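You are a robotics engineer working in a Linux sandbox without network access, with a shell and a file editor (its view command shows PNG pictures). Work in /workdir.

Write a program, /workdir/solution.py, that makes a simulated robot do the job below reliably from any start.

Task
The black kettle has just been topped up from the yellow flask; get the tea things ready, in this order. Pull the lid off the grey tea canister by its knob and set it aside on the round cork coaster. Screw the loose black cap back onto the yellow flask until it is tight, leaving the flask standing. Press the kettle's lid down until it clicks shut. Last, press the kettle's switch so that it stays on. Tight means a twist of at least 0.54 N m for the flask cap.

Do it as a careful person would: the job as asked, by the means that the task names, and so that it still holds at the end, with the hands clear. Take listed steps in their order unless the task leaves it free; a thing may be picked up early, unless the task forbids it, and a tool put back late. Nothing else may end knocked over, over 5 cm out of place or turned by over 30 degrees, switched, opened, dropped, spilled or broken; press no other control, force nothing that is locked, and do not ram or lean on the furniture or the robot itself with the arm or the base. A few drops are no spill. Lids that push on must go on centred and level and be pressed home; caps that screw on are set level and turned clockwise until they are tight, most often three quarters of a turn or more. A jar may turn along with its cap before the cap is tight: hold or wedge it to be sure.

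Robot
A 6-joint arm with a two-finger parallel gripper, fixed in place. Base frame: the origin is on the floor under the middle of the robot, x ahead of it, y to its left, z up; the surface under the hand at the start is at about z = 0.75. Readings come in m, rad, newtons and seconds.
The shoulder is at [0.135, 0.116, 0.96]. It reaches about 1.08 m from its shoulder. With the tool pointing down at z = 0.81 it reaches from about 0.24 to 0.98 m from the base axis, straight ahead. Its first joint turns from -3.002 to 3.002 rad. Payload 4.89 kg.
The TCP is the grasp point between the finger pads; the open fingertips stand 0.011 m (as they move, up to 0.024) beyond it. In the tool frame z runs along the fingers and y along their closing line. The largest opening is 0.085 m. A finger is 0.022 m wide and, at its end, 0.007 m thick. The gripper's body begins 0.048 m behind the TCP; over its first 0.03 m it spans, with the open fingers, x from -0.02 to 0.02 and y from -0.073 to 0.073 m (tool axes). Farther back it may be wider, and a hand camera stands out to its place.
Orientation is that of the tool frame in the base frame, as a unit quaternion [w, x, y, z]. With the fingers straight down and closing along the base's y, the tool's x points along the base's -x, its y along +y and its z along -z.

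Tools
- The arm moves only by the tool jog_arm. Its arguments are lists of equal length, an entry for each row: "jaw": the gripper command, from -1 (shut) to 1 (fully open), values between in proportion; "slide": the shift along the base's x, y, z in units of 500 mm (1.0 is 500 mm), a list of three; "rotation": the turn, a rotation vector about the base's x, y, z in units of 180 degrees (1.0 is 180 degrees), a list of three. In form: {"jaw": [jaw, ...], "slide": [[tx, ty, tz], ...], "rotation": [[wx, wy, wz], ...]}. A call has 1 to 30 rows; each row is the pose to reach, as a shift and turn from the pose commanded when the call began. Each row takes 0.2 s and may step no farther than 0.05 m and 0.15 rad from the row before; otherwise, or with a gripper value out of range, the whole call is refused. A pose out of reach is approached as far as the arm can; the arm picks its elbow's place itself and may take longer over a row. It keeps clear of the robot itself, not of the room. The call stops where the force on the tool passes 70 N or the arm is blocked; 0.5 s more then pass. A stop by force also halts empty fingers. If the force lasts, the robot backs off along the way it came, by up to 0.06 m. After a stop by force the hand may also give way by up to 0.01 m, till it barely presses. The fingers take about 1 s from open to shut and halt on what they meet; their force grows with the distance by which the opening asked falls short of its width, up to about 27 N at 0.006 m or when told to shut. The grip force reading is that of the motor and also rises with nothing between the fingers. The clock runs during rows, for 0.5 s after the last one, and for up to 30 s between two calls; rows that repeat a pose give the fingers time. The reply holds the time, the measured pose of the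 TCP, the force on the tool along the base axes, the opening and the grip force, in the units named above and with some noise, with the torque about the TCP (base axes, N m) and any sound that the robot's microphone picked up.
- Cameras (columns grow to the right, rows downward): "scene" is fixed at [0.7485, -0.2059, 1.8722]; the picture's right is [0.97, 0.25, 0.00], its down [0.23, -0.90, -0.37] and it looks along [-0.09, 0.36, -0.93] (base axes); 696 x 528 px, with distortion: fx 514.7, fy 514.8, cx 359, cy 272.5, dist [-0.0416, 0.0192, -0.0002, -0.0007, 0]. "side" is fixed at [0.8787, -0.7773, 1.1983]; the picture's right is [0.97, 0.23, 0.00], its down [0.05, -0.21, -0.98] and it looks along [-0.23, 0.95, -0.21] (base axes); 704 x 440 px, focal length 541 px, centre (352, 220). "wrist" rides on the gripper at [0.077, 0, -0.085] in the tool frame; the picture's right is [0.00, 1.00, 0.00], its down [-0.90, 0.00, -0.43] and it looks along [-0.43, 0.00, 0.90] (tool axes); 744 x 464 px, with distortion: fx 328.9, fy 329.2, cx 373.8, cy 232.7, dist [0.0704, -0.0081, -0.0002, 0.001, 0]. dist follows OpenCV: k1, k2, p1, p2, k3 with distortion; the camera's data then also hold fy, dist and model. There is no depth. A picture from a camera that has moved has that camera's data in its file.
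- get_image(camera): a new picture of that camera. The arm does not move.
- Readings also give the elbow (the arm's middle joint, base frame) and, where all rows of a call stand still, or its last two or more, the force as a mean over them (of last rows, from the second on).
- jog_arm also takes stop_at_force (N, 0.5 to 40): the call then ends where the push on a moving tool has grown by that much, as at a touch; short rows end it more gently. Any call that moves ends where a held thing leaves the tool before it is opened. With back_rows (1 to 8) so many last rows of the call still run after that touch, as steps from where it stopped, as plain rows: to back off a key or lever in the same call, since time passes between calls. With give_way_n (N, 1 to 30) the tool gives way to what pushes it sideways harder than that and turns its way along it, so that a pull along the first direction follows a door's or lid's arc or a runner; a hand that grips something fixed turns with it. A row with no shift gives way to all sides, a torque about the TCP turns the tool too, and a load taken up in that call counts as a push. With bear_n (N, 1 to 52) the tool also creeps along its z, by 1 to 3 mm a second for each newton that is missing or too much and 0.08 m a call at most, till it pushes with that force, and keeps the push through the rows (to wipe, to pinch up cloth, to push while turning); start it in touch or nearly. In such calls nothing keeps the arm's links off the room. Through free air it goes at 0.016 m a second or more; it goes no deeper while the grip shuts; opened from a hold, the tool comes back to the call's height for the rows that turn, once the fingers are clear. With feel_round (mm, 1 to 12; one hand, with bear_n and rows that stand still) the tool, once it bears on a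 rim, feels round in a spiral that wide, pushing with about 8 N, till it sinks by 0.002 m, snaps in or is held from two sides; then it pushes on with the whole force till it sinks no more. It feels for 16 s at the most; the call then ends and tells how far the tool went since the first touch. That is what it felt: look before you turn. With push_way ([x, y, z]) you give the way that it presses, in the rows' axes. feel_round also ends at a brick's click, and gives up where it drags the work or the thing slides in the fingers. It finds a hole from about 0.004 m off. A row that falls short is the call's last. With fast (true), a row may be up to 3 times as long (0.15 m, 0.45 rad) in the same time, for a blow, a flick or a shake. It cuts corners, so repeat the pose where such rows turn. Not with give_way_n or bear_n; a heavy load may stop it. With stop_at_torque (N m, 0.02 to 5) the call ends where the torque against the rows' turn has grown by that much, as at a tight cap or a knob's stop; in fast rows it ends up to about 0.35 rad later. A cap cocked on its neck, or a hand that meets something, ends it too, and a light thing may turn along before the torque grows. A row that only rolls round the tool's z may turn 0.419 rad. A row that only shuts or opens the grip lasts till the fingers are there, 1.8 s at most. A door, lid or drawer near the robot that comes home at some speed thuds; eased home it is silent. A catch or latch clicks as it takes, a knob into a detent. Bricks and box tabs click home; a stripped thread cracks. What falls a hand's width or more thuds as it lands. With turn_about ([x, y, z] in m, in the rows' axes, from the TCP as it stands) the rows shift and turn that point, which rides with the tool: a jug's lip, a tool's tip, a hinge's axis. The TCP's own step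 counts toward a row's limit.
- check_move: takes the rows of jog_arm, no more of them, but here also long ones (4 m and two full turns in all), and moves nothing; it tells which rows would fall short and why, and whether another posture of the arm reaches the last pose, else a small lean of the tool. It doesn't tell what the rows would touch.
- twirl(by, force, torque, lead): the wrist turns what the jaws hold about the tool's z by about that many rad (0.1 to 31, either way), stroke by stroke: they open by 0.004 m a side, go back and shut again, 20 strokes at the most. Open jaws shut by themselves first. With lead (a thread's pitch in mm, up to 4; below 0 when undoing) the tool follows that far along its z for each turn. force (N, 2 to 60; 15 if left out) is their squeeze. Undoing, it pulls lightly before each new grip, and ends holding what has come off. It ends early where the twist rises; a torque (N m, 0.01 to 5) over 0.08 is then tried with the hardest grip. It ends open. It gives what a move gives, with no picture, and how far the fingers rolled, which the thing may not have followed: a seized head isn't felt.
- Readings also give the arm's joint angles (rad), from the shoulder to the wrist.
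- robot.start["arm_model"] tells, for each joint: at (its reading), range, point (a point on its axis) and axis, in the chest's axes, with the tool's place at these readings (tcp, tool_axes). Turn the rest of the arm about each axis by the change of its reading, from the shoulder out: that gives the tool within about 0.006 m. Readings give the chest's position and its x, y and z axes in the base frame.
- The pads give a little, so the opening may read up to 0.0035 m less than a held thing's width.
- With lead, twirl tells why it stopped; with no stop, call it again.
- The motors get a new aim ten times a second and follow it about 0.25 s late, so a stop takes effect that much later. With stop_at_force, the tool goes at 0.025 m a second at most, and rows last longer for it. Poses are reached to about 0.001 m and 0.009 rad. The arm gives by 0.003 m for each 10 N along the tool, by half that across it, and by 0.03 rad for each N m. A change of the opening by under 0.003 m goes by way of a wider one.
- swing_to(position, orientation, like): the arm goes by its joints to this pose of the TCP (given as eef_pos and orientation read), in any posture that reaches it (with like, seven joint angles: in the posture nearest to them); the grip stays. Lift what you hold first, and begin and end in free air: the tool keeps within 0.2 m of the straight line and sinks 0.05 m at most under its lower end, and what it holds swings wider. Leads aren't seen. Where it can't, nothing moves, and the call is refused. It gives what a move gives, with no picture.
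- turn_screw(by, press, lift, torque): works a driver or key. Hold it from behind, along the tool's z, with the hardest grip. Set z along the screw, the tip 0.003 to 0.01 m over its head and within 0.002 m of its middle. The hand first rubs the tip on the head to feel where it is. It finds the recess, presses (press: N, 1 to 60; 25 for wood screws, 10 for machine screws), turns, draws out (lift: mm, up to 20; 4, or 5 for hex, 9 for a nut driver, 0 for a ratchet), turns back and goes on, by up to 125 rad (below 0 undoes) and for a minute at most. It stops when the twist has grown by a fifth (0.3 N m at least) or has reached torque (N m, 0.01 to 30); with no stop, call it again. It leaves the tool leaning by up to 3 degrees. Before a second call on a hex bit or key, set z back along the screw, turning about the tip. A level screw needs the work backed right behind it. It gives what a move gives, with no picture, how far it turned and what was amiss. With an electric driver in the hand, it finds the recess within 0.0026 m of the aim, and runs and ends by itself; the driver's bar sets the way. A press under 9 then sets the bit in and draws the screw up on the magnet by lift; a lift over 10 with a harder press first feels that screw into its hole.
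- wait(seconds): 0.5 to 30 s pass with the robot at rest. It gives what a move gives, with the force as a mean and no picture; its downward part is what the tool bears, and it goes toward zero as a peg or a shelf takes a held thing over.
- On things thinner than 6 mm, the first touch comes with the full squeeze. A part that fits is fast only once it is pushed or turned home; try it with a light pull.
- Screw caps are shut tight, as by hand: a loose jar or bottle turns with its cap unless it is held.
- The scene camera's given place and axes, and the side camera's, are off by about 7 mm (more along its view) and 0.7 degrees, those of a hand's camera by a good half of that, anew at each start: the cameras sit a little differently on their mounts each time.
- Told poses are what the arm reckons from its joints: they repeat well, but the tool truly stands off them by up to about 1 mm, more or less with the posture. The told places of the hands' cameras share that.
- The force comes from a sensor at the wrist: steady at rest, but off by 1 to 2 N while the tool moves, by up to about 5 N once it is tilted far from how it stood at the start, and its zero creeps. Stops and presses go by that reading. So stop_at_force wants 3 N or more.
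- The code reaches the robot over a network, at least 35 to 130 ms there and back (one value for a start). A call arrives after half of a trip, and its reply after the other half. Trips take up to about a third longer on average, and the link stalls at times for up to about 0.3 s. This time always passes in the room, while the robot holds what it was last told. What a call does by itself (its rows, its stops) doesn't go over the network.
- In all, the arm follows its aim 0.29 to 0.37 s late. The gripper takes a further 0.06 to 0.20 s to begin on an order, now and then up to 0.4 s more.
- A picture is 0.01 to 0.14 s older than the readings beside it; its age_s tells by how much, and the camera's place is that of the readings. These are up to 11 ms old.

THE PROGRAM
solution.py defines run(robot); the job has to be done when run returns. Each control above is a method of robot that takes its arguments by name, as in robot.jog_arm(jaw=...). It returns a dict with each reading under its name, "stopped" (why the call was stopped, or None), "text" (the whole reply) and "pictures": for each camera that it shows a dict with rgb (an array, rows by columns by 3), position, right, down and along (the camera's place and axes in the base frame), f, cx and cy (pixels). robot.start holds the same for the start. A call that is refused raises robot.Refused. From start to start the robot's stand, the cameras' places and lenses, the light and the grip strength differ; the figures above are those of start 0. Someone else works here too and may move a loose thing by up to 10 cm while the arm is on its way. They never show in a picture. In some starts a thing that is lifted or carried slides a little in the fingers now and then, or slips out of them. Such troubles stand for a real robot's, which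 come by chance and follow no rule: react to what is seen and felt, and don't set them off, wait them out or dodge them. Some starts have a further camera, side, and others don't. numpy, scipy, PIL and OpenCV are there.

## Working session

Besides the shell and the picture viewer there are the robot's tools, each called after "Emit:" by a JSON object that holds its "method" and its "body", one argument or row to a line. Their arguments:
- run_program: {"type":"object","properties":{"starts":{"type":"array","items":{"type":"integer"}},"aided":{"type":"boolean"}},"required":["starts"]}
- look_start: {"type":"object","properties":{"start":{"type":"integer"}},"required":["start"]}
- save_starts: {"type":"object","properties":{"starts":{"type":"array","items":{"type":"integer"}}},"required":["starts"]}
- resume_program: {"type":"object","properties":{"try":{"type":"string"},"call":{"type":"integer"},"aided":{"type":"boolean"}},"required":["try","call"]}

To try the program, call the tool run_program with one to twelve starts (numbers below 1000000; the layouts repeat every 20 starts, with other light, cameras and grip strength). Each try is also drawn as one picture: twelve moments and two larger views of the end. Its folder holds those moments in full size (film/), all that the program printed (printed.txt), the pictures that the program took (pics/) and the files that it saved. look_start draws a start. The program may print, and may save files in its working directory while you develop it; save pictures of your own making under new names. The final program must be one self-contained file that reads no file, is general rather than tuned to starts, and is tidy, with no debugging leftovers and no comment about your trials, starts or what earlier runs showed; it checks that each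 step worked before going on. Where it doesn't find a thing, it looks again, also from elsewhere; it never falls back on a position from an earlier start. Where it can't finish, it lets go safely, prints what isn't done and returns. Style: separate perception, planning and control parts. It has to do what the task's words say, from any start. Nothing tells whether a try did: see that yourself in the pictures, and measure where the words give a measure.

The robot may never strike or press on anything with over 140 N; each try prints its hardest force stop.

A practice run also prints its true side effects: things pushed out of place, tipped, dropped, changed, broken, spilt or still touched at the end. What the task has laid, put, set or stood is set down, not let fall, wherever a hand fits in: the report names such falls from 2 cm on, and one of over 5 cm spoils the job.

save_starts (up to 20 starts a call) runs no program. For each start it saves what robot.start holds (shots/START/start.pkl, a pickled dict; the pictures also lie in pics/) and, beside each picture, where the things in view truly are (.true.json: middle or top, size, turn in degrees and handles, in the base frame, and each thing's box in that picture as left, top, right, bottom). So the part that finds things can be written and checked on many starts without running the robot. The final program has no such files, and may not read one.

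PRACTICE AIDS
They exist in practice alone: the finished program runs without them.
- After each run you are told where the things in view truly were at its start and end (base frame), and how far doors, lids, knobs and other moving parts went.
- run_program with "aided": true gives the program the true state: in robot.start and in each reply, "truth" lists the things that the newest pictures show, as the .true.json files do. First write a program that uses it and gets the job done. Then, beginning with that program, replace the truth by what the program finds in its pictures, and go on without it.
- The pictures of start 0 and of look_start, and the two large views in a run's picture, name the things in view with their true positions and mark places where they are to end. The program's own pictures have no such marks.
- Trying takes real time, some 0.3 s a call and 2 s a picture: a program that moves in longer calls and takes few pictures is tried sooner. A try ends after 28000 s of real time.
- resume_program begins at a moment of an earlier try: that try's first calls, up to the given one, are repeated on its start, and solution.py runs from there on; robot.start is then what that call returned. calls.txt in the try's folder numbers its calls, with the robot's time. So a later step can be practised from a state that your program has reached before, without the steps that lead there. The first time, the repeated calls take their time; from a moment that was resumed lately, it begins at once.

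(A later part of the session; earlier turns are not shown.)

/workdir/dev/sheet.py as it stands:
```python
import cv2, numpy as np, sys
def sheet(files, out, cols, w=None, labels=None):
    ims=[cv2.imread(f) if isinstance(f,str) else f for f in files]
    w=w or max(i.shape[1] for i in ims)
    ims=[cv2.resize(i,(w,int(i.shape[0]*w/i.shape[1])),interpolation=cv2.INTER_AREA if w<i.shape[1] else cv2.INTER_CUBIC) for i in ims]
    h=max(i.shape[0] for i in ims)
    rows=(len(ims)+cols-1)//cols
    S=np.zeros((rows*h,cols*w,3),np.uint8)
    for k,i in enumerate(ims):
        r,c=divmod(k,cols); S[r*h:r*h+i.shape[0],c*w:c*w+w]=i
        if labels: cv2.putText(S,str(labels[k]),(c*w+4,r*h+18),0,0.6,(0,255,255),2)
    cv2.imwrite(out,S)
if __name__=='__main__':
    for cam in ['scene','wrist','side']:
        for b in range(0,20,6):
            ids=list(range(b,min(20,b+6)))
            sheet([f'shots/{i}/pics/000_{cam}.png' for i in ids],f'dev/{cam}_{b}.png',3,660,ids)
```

View /workdir/dev/a.png

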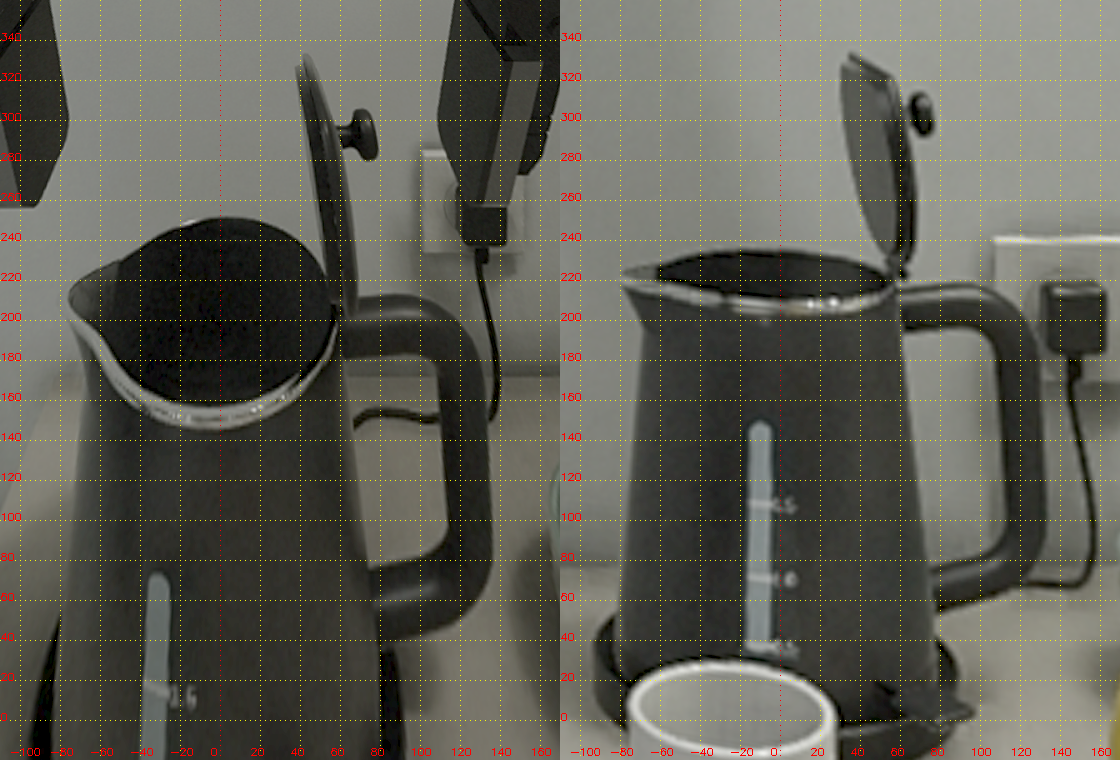

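```bash
cd /workdir; ls; ls src dev runs; cat src/p1_common.py
```

```text
dev
pics
runs
shots
solution.py
src
start0
dev:
a.png
b.png
body.py
e1.py
e2.py
e3.py
e4.py
e5.py
e6.py
geo.py
kin.py
lib0.py
plan_test.py
scene_0.png
scene_12.png
scene_18.png
scene_6.png
sheet.py
side_0.png
side_12.png
side_18.png
side_6.png
t.py
t2.py
view.py
wrist_0.png
wrist_12.png
wrist_18.png
wrist_6.png

runs:
002_start0
003_start0
004_start0
005_start0
006_start0
007_start0
008_start0
009_start0
010_start0

src:
p1_common.py
p3_planning.py
p4_control.py
"""Get the tea things ready: canister lid onto the coaster, flask capped, kettle shut and on.

The parts, in order: geometry, perception, planning, control and the job itself.
Lengths are in metres and angles in radians; poses are in the robot's base frame.
"""
from dataclasses import dataclass, field
from itertools import product
from typing import Callable

import cv2
import numpy as np
from scipy.ndimage import gaussian_filter1d, map_coordinates, maximum_filter
from scipy.spatial.transform import Rotation

# ======================================================================================
# Geometry
# ======================================================================================

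UP = np.array([0.0, 0.0, 1.0])
TABLE_Z = 0.75
MAX_GAP = 0.085
CAMERA_IN_TOOL = np.array([0.077, 0.0, -0.085])

# Sizes of the things; heights count from each thing's foot.
CANISTER_RADIUS, CANISTER_HEIGHT = 0.053, 0.135
LID_RADIUS, LID_HEIGHT, LID_SKIRT = 0.056, 0.044, 0.014
KNOB_RADIUS, KNOB_LEVEL = 0.011, 0.0395
COASTER_RADIUS, COASTER_HEIGHT = 0.050, 0.006
FLASK_RADIUS, FLASK_HEIGHT, MOUTH_RADIUS = 0.038, 0.212, 0.021
CAP_RADIUS, CAP_HEIGHT = 0.028, 0.022

# The kettle in its own frame: origin on the table under its axis, x towards the handle.
KETTLE_HINGE = np.array([0.062, 0.0, 0.215])
KETTLE_LID_OPEN = np.radians(82)
KETTLE_SWITCH = np.array([0.058, -0.101, 0.042])


class Unfinished(Exception):
    """A step of the job cannot be completed."""


def rotation(vector):
    return Rotation.from_rotvec(vector).as_matrix()


def rotation_between(first, second):
    """The rotation vector, about the base axes, that turns one frame into another."""
    return Rotation.from_matrix(second @ first.T).as_rotvec()


def level_direction(angle):
    return np.array([np.cos(angle), np.sin(angle), 0.0])


def bearing(vector):
    return np.arctan2(vector[1], vector[0])


def level_distance(first, second):
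    return np.hypot(first[0] - second[0], first[1] - second[1])


def at_height(point, z):
    return np.array([point[0], point[1], z])


def hand_frame(heading, lean=0.0, roll=0.0):
    """Fingers down, tipped by lean towards heading; at roll 0 the camera trails behind them."""
    return (rotation([0, 0, heading]) @ rotation([0, -lean, 0]) @ np.diag([-1.0, 1.0, -1.0])
            @ rotation([0, 0, roll]))


def fingertip_reach(gap):
    """How far the fingertips stand beyond the TCP at this opening."""
    return 0.024 - 0.013 * (gap / MAX_GAP) ** 3


@dataclass
class Place:
    """Where a thing stands: the middle of its foot and its turn about the vertical."""
    foot: np.ndarray
    yaw: float = 0.0

    def point(self, local):
        return self.foot + np.asarray(local) @ rotation([0, 0, self.yaw]).T
```

```bash
cd /workdir; cat src/p3_planning.py
```

```text
# ======================================================================================
# Planning
# ======================================================================================

KNOB_IN_TOOL = np.array([-0.002, 0.0, 0.016])   # where the pads hold the knob's head
KNOB_GAP = 0.044                                # opening on the way to and from the knob
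KETTLE_LID_GAP = 0.044                          # fingertips on both sides of the lid's knob
CAP_TOP_GAP = 0.028                             # both fingertips well inside the cap's top


def beads(first, last, radius, count):
    """A row of spheres, each as x, y, z, radius."""
    return np.column_stack([np.linspace(first, last, count), np.full(count, radius)])


def placed(spheres, position, frame):
    """Spheres given in the tool frame, in the base frame."""
    return np.column_stack([position + spheres[:, :3] @ frame.T, spheres[:, 3]])


def hand_spheres(gap):
    """Spheres that enclose the fingers, gripper, camera and flange, in the tool frame."""
    half, tip, share = gap / 2, fingertip_reach(gap), gap / MAX_GAP
    parts = [beads((0, 0, -0.068), (0, 0, -0.100), 0.026, 3),
             beads((0, 0, -0.120), (0, 0, -0.275), 0.039, 10),
             beads((0.040, 0, -0.125), (0.070, 0, -0.110), 0.012, 3),
             beads((0.083, 0, -0.101), (0.083, 0, -0.101), 0.022, 1)]
    for side in (1, -1):
        knuckle = (0, side * (0.051 + 0.008 * share), -0.068 - 0.018 * share)
        parts += [beads((x, side * (half + 0.005), tip - 0.0055),
                        (x, side * (half + 0.007), tip - 0.040), 0.0055, 6) for x in (-0.006, 0.006)]
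        parts += [beads((0, side * (half + 0.014), tip - 0.047), knuckle, 0.015, 5),
                  beads(knuckle, (0, side * 0.030, -0.085), 0.016, 3),
                  beads((-0.046, side * 0.008, -0.092), (-0.046, side * 0.008, -0.118), 0.012, 3),
                  beads((0.027, side * 0.008, -0.108), (0.027, side * 0.008, -0.120), 0.012, 2)]
    return np.vstack(parts)


def disc_spheres(middle, radius, thickness):
    """Spheres round the rim of a level disc."""
    rim = [middle + (radius - thickness / 2) * level_direction(angle)
           for angle in np.linspace(0, 2 * np.pi, 16, endpoint=False)]
    return np.column_stack([rim, np.full(len(rim), thickness / 2 + 0.002)])


class ArmModel:
    """Kinematics and bulk of the arm."""

    SHOULDER, ELBOW, WRIST_PITCH, WRIST_ROLL = 1, 2, 3, 5
    LIMIT_MARGIN = 0.07
    WRIST_TO_TCP = 0.242

    def __init__(self, start):
        model = start["arm_model"]
        chest, axes = np.array(start["chest position"]), np.array(start["chest axes"])
        self.moving = [i for i, (low, high) in enumerate(model["range"]) if high > low]
        self.home = np.array(model["at"])[self.moving]
        self.limits = np.array(model["range"])[self.moving].T
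        self.points = chest + np.array(model["point"])[self.moving] @ axes
        self.axes = np.array(model["axis"])[self.moving] @ axes
        self.axes /= np.linalg.norm(self.axes, axis=1, keepdims=True)
        self.tcp = chest + np.array(model["tcp"]) @ axes
        self.frame = Rotation.from_matrix((np.array(model["tool_axes"]) @ axes).T).as_matrix()
        self._hands = {}

    def forward(self, joints):
        """The TCP, the tool frame, and a point and a direction for each joint's axis."""
        frame, shift, points, axes = np.eye(3), np.zeros(3), [], []
        turns = rotation(self.axes * (joints - self.home)[:, None])
        for point, axis, turn in zip(self.points, self.axes, turns):
            points.append(frame @ point + shift)
            axes.append(frame @ axis)
            shift = shift + frame @ (point - turn @ point)
            frame = frame @ turn
        return frame @ self.tcp + shift, frame @ self.frame, np.array(points), np.array(axes)

    def solve(self, position, frame, seed=None):
        """Joint angles for a pose, or None. With a seed, those that follow on from it."""
        joints = np.array([bearing(position), 0.6, 1.2, 1.8, np.pi / 2, 0.0]) if seed is None else seed.copy()
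        if seed is None:
            _, now, _, axes = self.forward(joints)
            joints[self.WRIST_ROLL] = rotation_between(now, frame) @ axes[self.WRIST_ROLL]
        stretched = 0
        for _ in range(25):
            tcp, now, points, axes = self.forward(joints)
            error = np.concatenate([position - tcp, 0.3 * rotation_between(now, frame)])
            if np.abs(error).max() < 1e-4:
                break
            jacobian = np.vstack([np.cross(axes, tcp - points).T, 0.3 * axes.T])
            step = jacobian.T @ np.linalg.solve(jacobian @ jacobian.T + 1e-6 * np.eye(6), error)
            joints += step * min(1.0, 0.5 / np.abs(step).max())
            if joints[self.ELBOW] < self.limits[0, self.ELBOW]:
                joints[self.ELBOW] = self.limits[0, self.ELBOW]
                stretched += 1
                if stretched > 2:
                    return None
        else:
            return None
        if seed is None:
            joints[self.WRIST_ROLL] = (joints[self.WRIST_ROLL] + np.pi) % (2 * np.pi) - np.pi
        within = (joints > self.limits[0] + self.LIMIT_MARGIN) & (joints < self.limits[1] - self.LIMIT_MARGIN)
        return joints if within.all() else None

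    def raised(self, joints, z):
        """The posture swung up at the shoulder, the tool frame kept, till the TCP is at z."""
        joints = joints.copy()
        for _ in range(40):
            if self.forward(joints)[0][2] >= z:
                break
            joints[[self.SHOULDER, self.WRIST_PITCH]] -= 0.02
        return joints

    def spheres(self, joints, gap, load=None):
        """Spheres that enclose the arm, the hand and a load (spheres in the tool frame)."""
        tcp, frame, points, axes = self.forward(joints)
        key = round(gap, 3)
        if key not in self._hands:
            self._hands[key] = hand_spheres(key)
        hand = self._hands[key] if load is None else np.vstack([self._hands[key], load])

        def across(index, offset):
            side = axes[self.SHOULDER]
            return points[index] + side * (offset - (points[index] - points[0]) @ side)

        return np.vstack([placed(hand, tcp, frame),
                          beads(points[4] - 0.03 * axes[4], tcp - self.WRIST_TO_TCP * frame[:, 2], 0.042, 6),
                          beads(across(3, -0.02), points[4], 0.042, 6),
                          beads(across(2, 0.007), across(3, 0.007), 0.042, 14),
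                          beads(across(2, 0.0), across(2, 0.16), 0.062, 4),
                          beads(across(1, 0.138), across(2, 0.138), 0.055, 10)])


def columns_of(name, place):
    """A thing as upright cylinders on the table, each as x, y, radius, top."""
    shapes = {"flask": [((0, 0), FLASK_RADIUS, 0.195), ((0, 0), CAP_RADIUS, FLASK_HEIGHT + 0.004)],
              "canister": [((0, 0), CANISTER_RADIUS, CANISTER_HEIGHT)],
              "lid": [((0, 0), LID_RADIUS, 0.024), ((0, 0), KNOB_RADIUS, LID_HEIGHT)],
              "cap": [((0, 0), CAP_RADIUS, CAP_HEIGHT)],
              "coaster": [((0, 0), COASTER_RADIUS, COASTER_HEIGHT)],
              "kettle": [((0, 0), 0.090, 0.023), ((0, 0), 0.078, 0.12), ((0, 0), 0.070, 0.228),
                         ((-0.06, 0), 0.02, 0.215), ((-0.012, 0), 0.014, 0.245),
                         ((0.095, 0), 0.018, 0.205), ((0.125, 0), 0.018, 0.205)],
              "kettle lid": [((0.062, y), 0.026, 0.34) for y in (-0.045, -0.015, 0.015, 0.045)]}
    return [(*place.point((*offset, 0))[:2], radius, place.foot[2] + top)
            for offset, radius, top in shapes[name]]


class Planner:
    """Chooses hand poses and paths that keep the arm clear of the things found so far."""

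    ROOMY = 0.03
    LEAST_ROOM = 0.002

    def __init__(self, model, places):
        self.model = model
        self.places = places

    def obstacles(self, without=()):
        columns = [column for name, place in self.places.items() if name not in without
                   for column in columns_of(name, place)]
        return np.array(columns).reshape(-1, 4)

    def room_of(self, spheres, obstacles):
        """The least distance between spheres and obstacles, up to ROOMY."""
        x, y, z, radius = spheres.T[:, :, None]
        beside = np.hypot(x - obstacles[:, 0], y - obstacles[:, 1]) - obstacles[:, 2]
        above = z - obstacles[:, 3]
        distance = (np.hypot(np.maximum(beside, 0), np.maximum(above, 0))
                    + np.minimum(np.maximum(beside, above), 0) - radius)
        return distance.min(initial=self.ROOMY)

    def room(self, joints, gap, obstacles, load=None):
        return self.room_of(self.model.spheres(joints, gap, load), obstacles)

    def room_along(self, positions, frame, gap, obstacles, load=None, floor=-np.inf):
        """The least room on straight lines through these positions; -inf if out of reach."""
        joints = self.model.solve(positions[0], frame)
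        if joints is None:
            return -np.inf
        least = self.room(joints, gap, obstacles, load)
        for first, last in zip(positions, positions[1:]):
            count = int(np.linalg.norm(last - first) / 0.025) + 1
            for position in np.linspace(first, last, count + 1)[1:]:
                if least < floor:
                    return least
                joints = self.model.solve(position, frame, joints)
                if joints is None:
                    return -np.inf
                least = min(least, self.room(joints, gap, obstacles, load))
        return least

    def transit(self, joints, position, frame, gap, load=None):
        """Postures that lead to a pose, over the things in between where need be."""
        goal = self.model.solve(position, frame)
        if goal is None:
            raise Unfinished("a pose is out of reach")
        obstacles = self.obstacles()
        wanted = min(0.025, *(self.room(end, gap, obstacles, load) - 0.002 for end in (joints, goal)))
        options = []
        for z in TABLE_Z + np.array([0.18, 0.26, 0.32, 0.38, 0.44, 0.52]):
            corners = [joints, self.model.raised(joints, z), self.model.raised(goal, z), goal]
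            path = np.vstack([np.linspace(first, last, int(np.abs(last - first).max() / 0.03) + 2)
                              for first, last in zip(corners, corners[1:])])
            least = min(self.room(posture, gap, obstacles, load) for posture in path)
            if least >= wanted:
                return path
            options.append((least, path))
        least, path = max(options, key=lambda option: option[0])
        if least < min(wanted, self.LEAST_ROOM):
            raise Unfinished("there is no clear way for the arm")
        return path

    def view(self, target, frames, distance, gap, load=None, sight=(0.0, -0.12)):
        """A clear pose, in the first of these frames that has one, that shows the target.

        sight is where the target should lie in the picture, as slopes to the right and down.
        """
        ray = np.array([-0.43, 0, 0.90]) + sight[0] * np.array([0, 1, 0]) + sight[1] * np.array([-0.90, 0, -0.43])
        obstacles = self.obstacles()
        for extra, frame in product((0.0, 0.05, 0.12), frames):
            position = target - frame @ (CAMERA_IN_TOOL + ray / np.linalg.norm(ray) * (distance + extra))
            joints = self.model.solve(position, frame)
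            if joints is not None and self.room(joints, gap, obstacles, load) > 0.02:
                return position, frame
        return None

    def lid_move(self, lid, coaster):
        """The hand frame, and the TCP's way from over the knob to the lid's rest on the coaster.

        The lid's skirt is wider than the coaster: dead centred it would go round the cork
        and stand on the table, so it is set a little to one side, where the cork bears it.
        """
        obstacles, hand = self.obstacles(without=("lid", "coaster")), hand_spheres(KNOB_GAP)
        knob = lid.foot + KNOB_LEVEL * UP
        carry_z = max(lid.foot[2] + LID_SKIRT, coaster.foot[2] + COASTER_HEIGHT) + 0.018 + KNOB_LEVEL
        outward = bearing(coaster.foot)
        options = []
        for lean, swing in product(np.radians(np.arange(22, 52, 2)), np.radians(np.arange(-54, 55, 3))):
            frame = hand_frame(outward + swing, lean, np.pi)
            for shift, side in product((0.012, 0.018, 0.026), np.radians([0, 50, -50, 100, -100])):
                rest = (coaster.foot - shift * level_direction(outward + side)
                        + (COASTER_HEIGHT + KNOB_LEVEL) * UP)
                penalty = 0.004 * lean + 0.001 * abs(swing) + 0.0002 * abs(side) + 0.7 * shift
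                room = self.room_of(placed(hand, rest - frame @ KNOB_IN_TOOL - 0.003 * UP, frame), obstacles)
                options.append((min(room, 0.015) - penalty, penalty, frame, rest))
        best, best_score = None, -np.inf
        for hope, penalty, frame, rest in sorted(options, key=lambda option: -option[0]):
            if hope <= best_score or hope + penalty < -0.003:
                continue
            over = at_height(rest, carry_z)
            way = [point - frame @ KNOB_IN_TOOL for point in (
                knob, at_height(knob, carry_z), over - 0.012 * level_direction(outward),
                at_height(rest, min(carry_z, rest[2] + 0.08)), rest)]
            floor = max(best_score + penalty, -0.003)
            room = self.room_along([way[-1] - 0.003 * UP, *way[-2::-1]], frame, KNOB_GAP, obstacles, floor=floor)
            if room > floor:
                best, best_score = (frame, way), min(room, 0.015) - penalty
        if best is None:
            raise Unfinished("the hand has no room to take the lid to the coaster")
        return best

    def cap_grasp(self, cap):
        """The upright hand frame with the most room round the cap, and the TCP's place."""
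        obstacles = self.obstacles(without=("cap", "coaster"))
        position = cap.foot + (fingertip_reach(2 * CAP_RADIUS) + 0.0035) * UP
        options = []
        for roll in np.radians(np.arange(-150, 171, 10)):
            frame = hand_frame(bearing(position), 0, roll)
            room = self.room_along([position, position + 0.2 * UP], frame, MAX_GAP, obstacles)
            options.append((room - 0.001 * roll, room, frame))
        _, room, frame = max(options, key=lambda option: option[0])
        if room < self.LEAST_ROOM:
            raise Unfinished("the hand has no room to take the cap")
        return position, frame

    def wound_back(self, position):
        """The upright hand frame at this place that leaves the wrist the longest clockwise turn."""
        frame = hand_frame(bearing(position))
        joints = self.model.solve(position, frame)
        if joints is None:
            raise Unfinished("the flask is out of reach")
        roll = self.model.limits[0, ArmModel.WRIST_ROLL] + 0.3 - joints[ArmModel.WRIST_ROLL]
        return frame @ rotation([0, 0, roll])

    @staticmethod
    def kettle_lid_sweep(kettle):
        """The hand frame and the TCP's arc that takes two fingertips down over the kettle's lid."""
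        arc = []
        for angle in np.radians(np.linspace(98, 8, 16)):
            along = np.array([-np.cos(angle), 0, np.sin(angle)])
            outside = np.array([np.sin(angle), 0, np.cos(angle)])
            corner = KETTLE_HINGE + 0.086 * along + 0.014 * outside
            arc.append(kettle.point(corner + [0.011, 0, fingertip_reach(KETTLE_LID_GAP)]))
        return hand_frame(kettle.yaw), arc

    def switch_press(self, kettle, paddle):
        """The hand frame with the most room at the switch, and the TCP's way to just over it."""
        obstacles = self.obstacles()
        inward = bearing(kettle.foot - paddle)
        options = []
        for lean, swing in product(np.radians([10, 15, 20, 25]), np.radians([0, 15, -15, 30, -30, 45])):
            frame = hand_frame(inward + swing, lean)
            touch = paddle - fingertip_reach(0) * frame[:, 2] + 0.011 * np.sin(lean) * UP
            touch -= 0.005 * level_direction(inward + swing)
            way = [touch + 0.012 * UP - 0.2 * frame[:, 2], touch + 0.012 * UP]
            room = self.room_along([*way, touch - 0.012 * UP], frame, 0.0, obstacles[obstacles[:, 3] > paddle[2] + 0.1])
            options.append((room - 0.004 * abs(swing) - 0.004 * lean, room, frame, way))
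        _, room, frame, way = max(options, key=lambda option: option[0])
        if room < self.LEAST_ROOM:
            raise Unfinished("the hand has no room at the kettle's switch")
        return frame, way
```

```bash
cd /workdir; cat src/p4_control.py; cat dev/lib0.py; cat dev/geo.py; cat dev/view.py; cat dev/plan_test.py
```

```text
# ======================================================================================
# Control
# ======================================================================================

class Arm:
    """Moves the arm and keeps its latest readings."""

    ROWS_PER_CALL = 30

    def __init__(self, robot, model):
        self.robot = robot
        self.model = model
        self.reading = robot.start
        self.opening = self.gap
        self.holding = False
        self.sounds = []

    @property
    def position(self):
        return np.array(self.reading["eef_pos"])

    @property
    def frame(self):
        w, x, y, z = self.reading["orientation"]
        return Rotation.from_quat([x, y, z, w]).as_matrix()

    @property
    def joints(self):
        return np.array(self.reading["joint angles"])[self.model.moving]

    @property
    def gap(self):
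        return self.reading["finger_gap"]

    @property
    def push(self):
        """The upward force on the tool."""
        return self.reading["contact_force"][2]

    @property
    def twist(self):
        """The torque on the tool against a clockwise turn, as seen from above."""
        return self.reading["moment"][2]

    @property
    def stopped(self):
        return self.reading["stopped"]

    @property
    def roll_left(self):
        """How far the wrist can still turn clockwise."""
        return self.model.limits[1, ArmModel.WRIST_ROLL] - self.joints[ArmModel.WRIST_ROLL]

    def heard(self, sound):
        return any(sound in line for line in self.sounds)

    def _jog(self, shifts, turns, **options):
        self.reading = self.robot.jog_arm(jaw=[2 * self.opening / MAX_GAP - 1] * len(shifts),
                                          slide=(np.asarray(shifts) / 0.5).tolist(),
                                          rotation=(np.asarray(turns) / np.pi).tolist(), **options)
        self.sounds += [line for line in self.reading["text"].splitlines() if line.startswith("heard")]

    def shift(self, by, rows, turn=0.0, **options):
        """Shift, and turn clockwise, from the commanded pose. True if nothing stopped it."""
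        shares = np.arange(1, rows + 1)[:, None] / rows
        self._jog(shares * np.asarray(by, float), shares * -turn * UP, **options)
        return not self.stopped

    def set_gap(self, gap):
        self.opening = gap
        self.shift(np.zeros(3), 1)

    def grip(self, width, tolerance):
        """Shut the fingers. True if they hold something of about this width."""
        self.opening = 0.0
        self.shift(np.zeros(3), 2)
        self.holding = abs(self.gap - width) < tolerance
        return self.holding

    def release(self, gap):
        self.holding = False
        self.set_gap(gap)

    def follow(self, poses, step=0.04, **options):
        """Go through these poses, easing in and out. True if nothing stopped it."""
        positions = np.array([self.position] + [position for position, _ in poses])
        frames = [self.frame] + [frame for _, frame in poses]
        turns = [rotation_between(first, last) for first, last in zip(frames, frames[1:])]
        lengths = np.maximum(np.linalg.norm(np.diff(positions, axis=0), axis=1) / step,
                             np.linalg.norm(turns, axis=1) / 0.125) + 1e-9
        marks = np.concatenate([[0], np.cumsum(lengths)])
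        paces = np.ones(int(marks[-1]) + 2)
        paces[[0, -1]] = 0.5
        rows = []
        for mark in np.cumsum(paces) / paces.sum() * marks[-1]:
            i = min(np.searchsorted(marks, mark) - 1, len(turns) - 1)
            share = (mark - marks[i]) / lengths[i]
            rows.append((positions[i] + share * (positions[i + 1] - positions[i]),
                         rotation(share * turns[i]) @ frames[i]))
        origin, base = positions[0], frames[0]
        for begin in range(0, len(rows), 22):
            batch = rows[begin:begin + 22]
            self._jog([position - origin for position, _ in batch],
                      [rotation_between(base, frame) for _, frame in batch], **options)
            if self.stopped:
                return False
            origin, base = batch[-1]
        return True

    def go(self, position, frame=None, step=0.04, **options):
        """Go straight to a pose. True if nothing stopped it."""
        return self.follow([(position, self.frame if frame is None else frame)], step, **options)

    def settle(self, position, frame):
        """Go straight to a pose in free air and trim off what is left of the error."""
        for _ in range(3):
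            if (np.linalg.norm(position - self.position) < 0.0005
                    and np.linalg.norm(rotation_between(self.frame, frame)) < 0.007):
                break
            if not self.go(position, frame, step=0.02):
                return False
        return True

    def lower_to_touch(self, depth, force=4):
        """Sink slowly by up to depth. True if the tool met something."""
        self.shift(-depth * UP, min(self.ROWS_PER_CALL, int(depth / 0.002) + 1), stop_at_force=force)
        return bool(self.stopped) and "force" in self.stopped

    def back_off(self, by):
        """Draw back from the commanded pose, going on if the easing load cuts the call short."""
        goal = self.position + by
        if not self.shift(by, int(np.linalg.norm(by) / 0.012) + 2):
            self.go(goal, step=0.02)


import numpy as np, pickle, time
from scipy.spatial.transform import Rotation as Rot
DOWN=np.array([[-1.,0,0],[0,1,0],[0,0,-1]])
def q2R(q): return Rot.from_quat([q[1],q[2],q[3],q[0]]).as_matrix()
def rv(v): return Rot.from_rotvec(v).as_matrix()
def tool(yaw=0,lean=0,roll=0):
    """yaw about base z (deg), lean: fingers point outward along yaw; roll about tool z"""
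    return rv([0,0,np.radians(yaw)])@rv([0,-np.radians(lean),0])@DOWN@rv([0,0,np.radians(roll)])
class Arm:
    def __init__(s,robot):
        s.r=robot; s.last=robot.start; s.jaw=1.0; s.shots=[]
    @property
    def p(s): return np.array(s.last['eef_pos'])
    @property
    def R(s): return q2R(s.last['orientation'])
    def rows(s,p,R,step=0.045,astep=0.14):
        d=np.array(p)-s.p; w=Rot.from_matrix(R@s.R.T).as_rotvec()
        n=max(1,int(np.ceil(max(np.linalg.norm(d)/step,np.linalg.norm(w)/astep))))
        return d,w,n
    def jog(s,D,W,J=None,**k):
        J=J if J is not None else [s.jaw]*len(D)
        s.last=s.r.jog_arm(jaw=[float(j) for j in J],slide=(np.array(D)/0.5).tolist(),rotation=(np.array(W)/np.pi).tolist(),**k)
        s.jaw=J[-1]
        return s.last
    def go(s,p,R=None,step=0.045,astep=0.14,**k):
        R=s.R if R is None else R
        while True:
            d,w,n=s.rows(p,R,step,astep)
            m=min(n,30)
            t=np.arange(1,m+1)[:,None]/n
            s.jog(t*d,t*w,**k)
            if m==n or s.last['stopped']: return s.last
    def check(s,p,R):
        d,w,n=s.rows(p,R)
        return s.r.check_move(jaw=[s.jaw],slide=[(d/0.5).tolist()],rotation=[(w/np.pi).tolist()])
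    def grip(s,j,n=2):
        return s.jog(np.zeros((n,3)),np.zeros((n,3)),[j]*n)
    def shot(s,cam='wrist'):
        r=s.r.get_image(camera=cam); return r
    def say(s,tag=''):
        l=s.last
        print(tag,'t',l['time'],'p',l['eef_pos'],'F',l['contact_force'],'M',l['moment'],'gap',l['finger_gap'],l['gripper_force'],'stop',l['stopped'])
    def fine(s,p,R=None,**k):
        R=s.R if R is None else R
        s.go(p,R,**k)
        if not s.last['stopped'] and np.linalg.norm(s.p-p)>0.0004: s.go(p,R)
        return s.last
    def rel(s,d,n,w=(0,0,0),**k):
        t=np.arange(1,n+1)[:,None]/n
        return s.jog(t*np.array(d,float),t*np.array(w,float),**k)
    def T(s,name,r=None):
        for t in (r or s.last).get('truth',[]):
            if t['name']==name: return t
    def tell(s,*names):
        for n in names:
            t=s.T(n); print('    ',n,t and {k:t[k] for k in('centre','yaw','tilt','now') if k in t})
    def extra(s):
        known=('time','eef_pos','orientation','contact_force','moment','finger_gap','gripper_force','joint','elbow','chest')
        for l in s.last['text'].split('\n'):
            if not l.startswith(known): print('   >>',l[:400])
    def S(s,cam='wrist'):
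        r=s.shot(cam); r['arm']={k:v for k,v in s.last.items() if k not in('pictures','truth')}; s.shots.append(r); return r
    def save(s): pickle.dump(s.shots,open('shots.pkl','wb'))
def jaw(g): return g/0.085*2-1
import numpy as np, cv2, pickle
class Cam:
    def __init__(s,d):
        s.rgb=d['rgb']; s.p=np.array(d['position'],float)
        R=np.array([d['right'],d['down'],d['along']],float).T
        u,_,vt=np.linalg.svd(R); s.R=u@vt
        s.K=np.array([[d['f'],0,d['cx']],[0,d.get('fy',d['f']),d['cy']],[0,0,1.]])
        s.dist=np.array(d.get('dist',np.zeros(5)),float)
    def proj(s,P):
        P=np.asarray(P,float); c=(P-s.p)@s.R
        x,y=c[...,0]/c[...,2],c[...,1]/c[...,2]; k1,k2,p1,p2,k3=s.dist; r=x*x+y*y; g=1+r*(k1+r*(k2+r*k3))
        return np.stack([(x*g+2*p1*x*y+p2*(r+2*x*x))*s.K[0,0]+s.K[0,2],(y*g+p1*(r+2*y*y)+2*p2*x*y)*s.K[1,1]+s.K[1,2]],-1)
    def ray(s,uv):
        n=cv2.undistortPoints(np.array(uv,float).reshape(-1,1,2),s.K,s.dist).reshape(-1,2)
        return np.c_[n,np.ones(len(n))]@s.R.T
    def onz(s,uv,z):
        r=s.ray(uv); return s.p+r*((z-s.p[2])/r[:,2])[:,None]
    def plane(s,c,z,half,res):
        g=np.arange(-half,half,res); X,Y=np.meshgrid(c[0]+g,c[1]-g)
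        uv=s.proj(np.dstack([X,Y,np.full_like(X,z)])).astype(np.float32)
        return cv2.remap(s.rgb,uv[...,0],uv[...,1],cv2.INTER_CUBIC)
import sys,glob,cv2,numpy as np
sys.path.insert(0,'dev')
from sheet import sheet
# view.py run cols width [indices]
run=sorted(glob.glob(f'runs/{sys.argv[1]}*'))[-1]
f=sorted(glob.glob(run+'/pics/*.png')); f=[x for x in f if not x.split('/')[-1].startswith('000')]
if len(sys.argv)>4:
    sel=sys.argv[4:]
    f=[x for s in sel for x in f if x.split('/')[-1].startswith(s)]
ims=[(255*(cv2.imread(x)/255.)**0.7).astype(np.uint8) for x in f]
sheet(ims,'dev/a.png',int(sys.argv[2]),int(sys.argv[3]),[x.split('/')[-1][:-4] for x in f]); print(run,len(f))
import pickle,time
S=pickle.load(open('runs/010_start0/shots.pkl','rb'))+pickle.load(open('runs/004_start0/shots.pkl','rb'))
s=pickle.load(open('shots/0/start.pkl','rb')); m=ArmModel(s)
print('fk err',max(np.linalg.norm(m.forward(np.array(r['arm']['joint angles'])[m.moving])[0]-r['arm']['eef_pos']) for r in S))
for o in ([0,0,0],[-.05,0,0],[-.1,0,0],[-.1,-.05,0]):
    P={k:Place(np.array(v)+o) for k,v in dict(flask=(.65,-.08,.75),canister=(.95,-.08,.75),lid=(.95,-.08,.871),cap=(.77,-.16,.75),coaster=(1.1,-.1,.75),kettle=(.582,.33,.75)).items()}
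    P['kettle lid']=P['kettle']
    pl=Planner(m,P); t=time.time(); f,w=pl.lid_move(P['lid'],P['coaster'])
    d=lambda f:(np.degrees(bearing(f[:,2])).round(),np.degrees(np.arccos(-f[2,2])).round(),np.degrees(bearing(f[:,0])).round())
    print(o,d(f),w[-1].round(3),m.solve(w[-1],f).round(2),m.solve(w[-2],f).round(2),round(pl.room(m.solve(w[-1],f),.044,pl.obstacles(('lid','coaster'))),4),round(time.time()-t,1))
    t=time.time(); p,f=pl.cap_grasp(P['cap']); print('  cap',d(f),pl.room(m.solve(p,f),.085,pl.obstacles(('cap',))),round(time.time()-t,1))
    del P['kettle lid']
    t=time.time(); f,w=pl.switch_press(P['kettle'],P['kettle'].point(KETTLE_SWITCH)); print('  sw',d(f),pl.room(m.solve(w[-1],f),0,pl.obstacles(('kettle',))),round(time.time()-t,1))
```

View /workdir/start0/pics/000_scene.png

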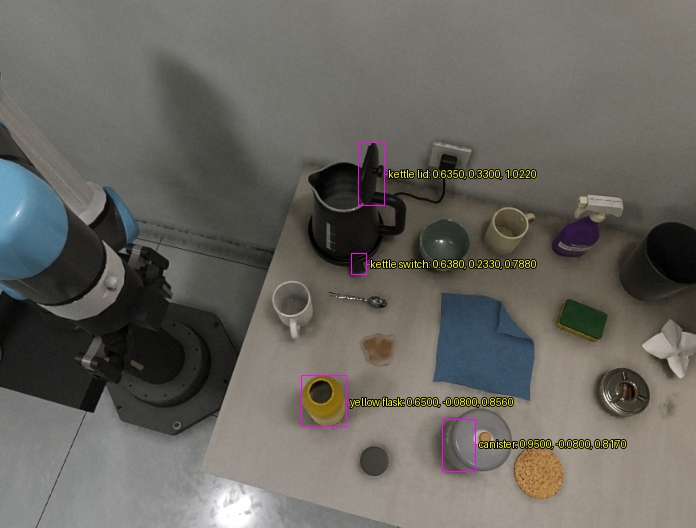

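```bash
cd /workdir; cat dev/e6.py; cat shots/0/pics/*scene*.true.json | head -c 3500; ls shots/0/pics; cat shots/0/pics/000_wrist.json
```

```text
def run(robot):
    a=Arm(robot)
    def tt(tag):
        l=a.last; k=a.T('kettle')
        print(tag,l['eef_pos'],'F',l['contact_force'],'gap',l['finger_gap'],'lid',a.T('kettle lid')['now'],'sw',a.T('kettle switch')['now'],k and (k['centre'],k['yaw']),(l['stopped'] or '')[:50], *[x for x in l['text'].split('\n') if 'heard' in x])
    P=np.array(a.T('kettle lid')['pivot']); sw=np.array(a.T('kettle switch')['handles'][0])
    R=tool(0,0,0)
    a.go(P+[-0.02,0,0.25],R); a.S(); a.go(P+[0.05,0,0.2],R); a.S(); a.grip(jaw(0.044),1)
    def at(th,h=0.014,rho=0.088):
        th=np.radians(th); c=P+rho*np.array([-np.cos(th),0,np.sin(th)])+h*np.array([np.sin(th),0,np.cos(th)])
        return c+[0.011,0,0.022]
    a.go(at(95),R,step=0.02); tt('behind'); a.S('side')
    for th in (82,70,55,40,25,15,8):
        a.go(at(th),R,step=0.01); tt(th)
        if th in(55,15): a.S('side'); a.S()
    for i in range(14):
        a.rel((0,0,-0.002),1); tt('down')
        if a.last['contact_force'][2]>18: break
    a.rel((0,0,0.08),4); tt('up'); a.S(); a.S('side')
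    u=np.array([0.5,-0.866,0])
    a.go(sw+[-0.0,-0.03,0.33],tool(0,0,0)); a.S()
    a.go(sw+[0.03,-0.05,0.30],tool(60,0,0)); a.S()
    R=tool(120,15,0); a.jaw=-1
    a.go(sw-R[:,2]*0.3,R); a.go(sw-R[:,2]*0.1,R); a.S(); a.fine(sw-R[:,2]*0.024+[0,0,0.008],R,step=0.02); a.S(); tt('over'); a.S('scene')
    for i in range(14):
        a.rel((0,0,-0.002),1); tt('down')
        if a.last['contact_force'][2]>12: break
    a.rel(-R[:,2]*0.08,4); tt('up'); a.S(); a.go(sw-R[:,2]*0.3,R); a.go(sw+[-0.0,-0.03,0.33],tool(0,0,0)); a.S(); a.S('side'); tt('end')
    a.save()
{"time_s": 0.0, "things": [{"name": "canister", "centre": [0.95, -0.08, 0.817], "size": [0.106, 0.106, 0.135], "yaw": -90.0, "tilt": 0, "foot_top_z": [0.75, 0.885], "box": [442, 419, 475, 471]}, {"name": "yellow flask", "centre": [0.65, -0.08, 0.856], "size": [0.076, 0.076, 0.212], "yaw": -90.0, "tilt": 0, "foot_top_z": [0.75, 0.962], "box": [301, 375, 346, 426]}, {"name": "kettle lid", "centre": [0.635, 0.33, 1.022], "handles": [[0.657, 0.33, 1.042]], "moves": "turns", "axis": [0.0, 1.0, 0.0], "pivot": [0.644, 0.33, 0.965], "now": 82.0, "shut_open": [0.0, 82.0], "box": [358, 142, 384, 205]}, {"name": "kettle switch", "centre": [0.638, 0.233, 0.788], "handles": [[0.64, 0.229, 0.792]], "moves": "turns", "axis": [0.87, 0.5, 0.0], "pivot": [0.618, 0.267, 0.788], "now": 0.0, "shut_open": [0.0, 14.0], "box": [351, 253, 366, 274]}]}000_scene.json
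000_scene.png
000_scene.true.json
000_side.json
000_side.png
000_side.true.json
000_wrist.json
000_wrist.png
000_wrist.true.json
{"position": [0.3864, -0.1014, 1.3594], "right": [0.0011, 1.0, -0.0001], "down": [0.9031, -0.0009, 0.4294], "along": [0.4294, -0.0005, -0.9031], "f": 328.9, "cx": 373.8, "cy": 232.7, "fy": 329.2, "dist": [0.0704, -0.0081, -0.0002, 0.001, 0], "model": "radial", "age_s": 0.042}
```

```bash
cd /workdir; for r in 002 003 004 005 010; do ls runs/${r}_start0/pics/*.png | xargs -n1 basename | tr '\n' ' '; echo; done; python3 dev/view.py 002 3 560
```

```text
000_scene.png 000_side.png 000_wrist.png 009_wrist.png 011_wrist.png 014_wrist.png 016_wrist.png 018_wrist.png 020_wrist.png 023_wrist.png 025_wrist.png 028_wrist.png 030_wrist.png 032_wrist.png 
000_scene.png 000_side.png 000_wrist.png 003_side.png 006_side.png 007_wrist.png 009_wrist.png 012_side.png 014_side.png 016_side.png 020_wrist.png 022_wrist.png 023_side.png 
000_scene.png 000_side.png 000_wrist.png 005_wrist.png 008_wrist.png 009_side.png 012_wrist.png 023_wrist.png 024_side.png 029_wrist.png 032_wrist.png 033_side.png 037_wrist.png 039_wrist.png 041_wrist.png 042_side.png 
000_scene.png 000_side.png 000_wrist.png 004_wrist.png 006_wrist.png 009_wrist.png 013_wrist.png 014_side.png 017_wrist.png 018_side.png 034_wrist.png 035_side.png 
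000_scene.png 000_side.png 000_wrist.png 002_wrist.png 004_wrist.png 008_side.png 013_side.png 014_wrist.png 018_side.png 019_wrist.png 039_wrist.png 040_side.png 043_wrist.png 045_wrist.png 049_wrist.png 052_wrist.png 053_scene.png 071_wrist.png 075_wrist.png 076_side.png 
runs/002_start0 11
```

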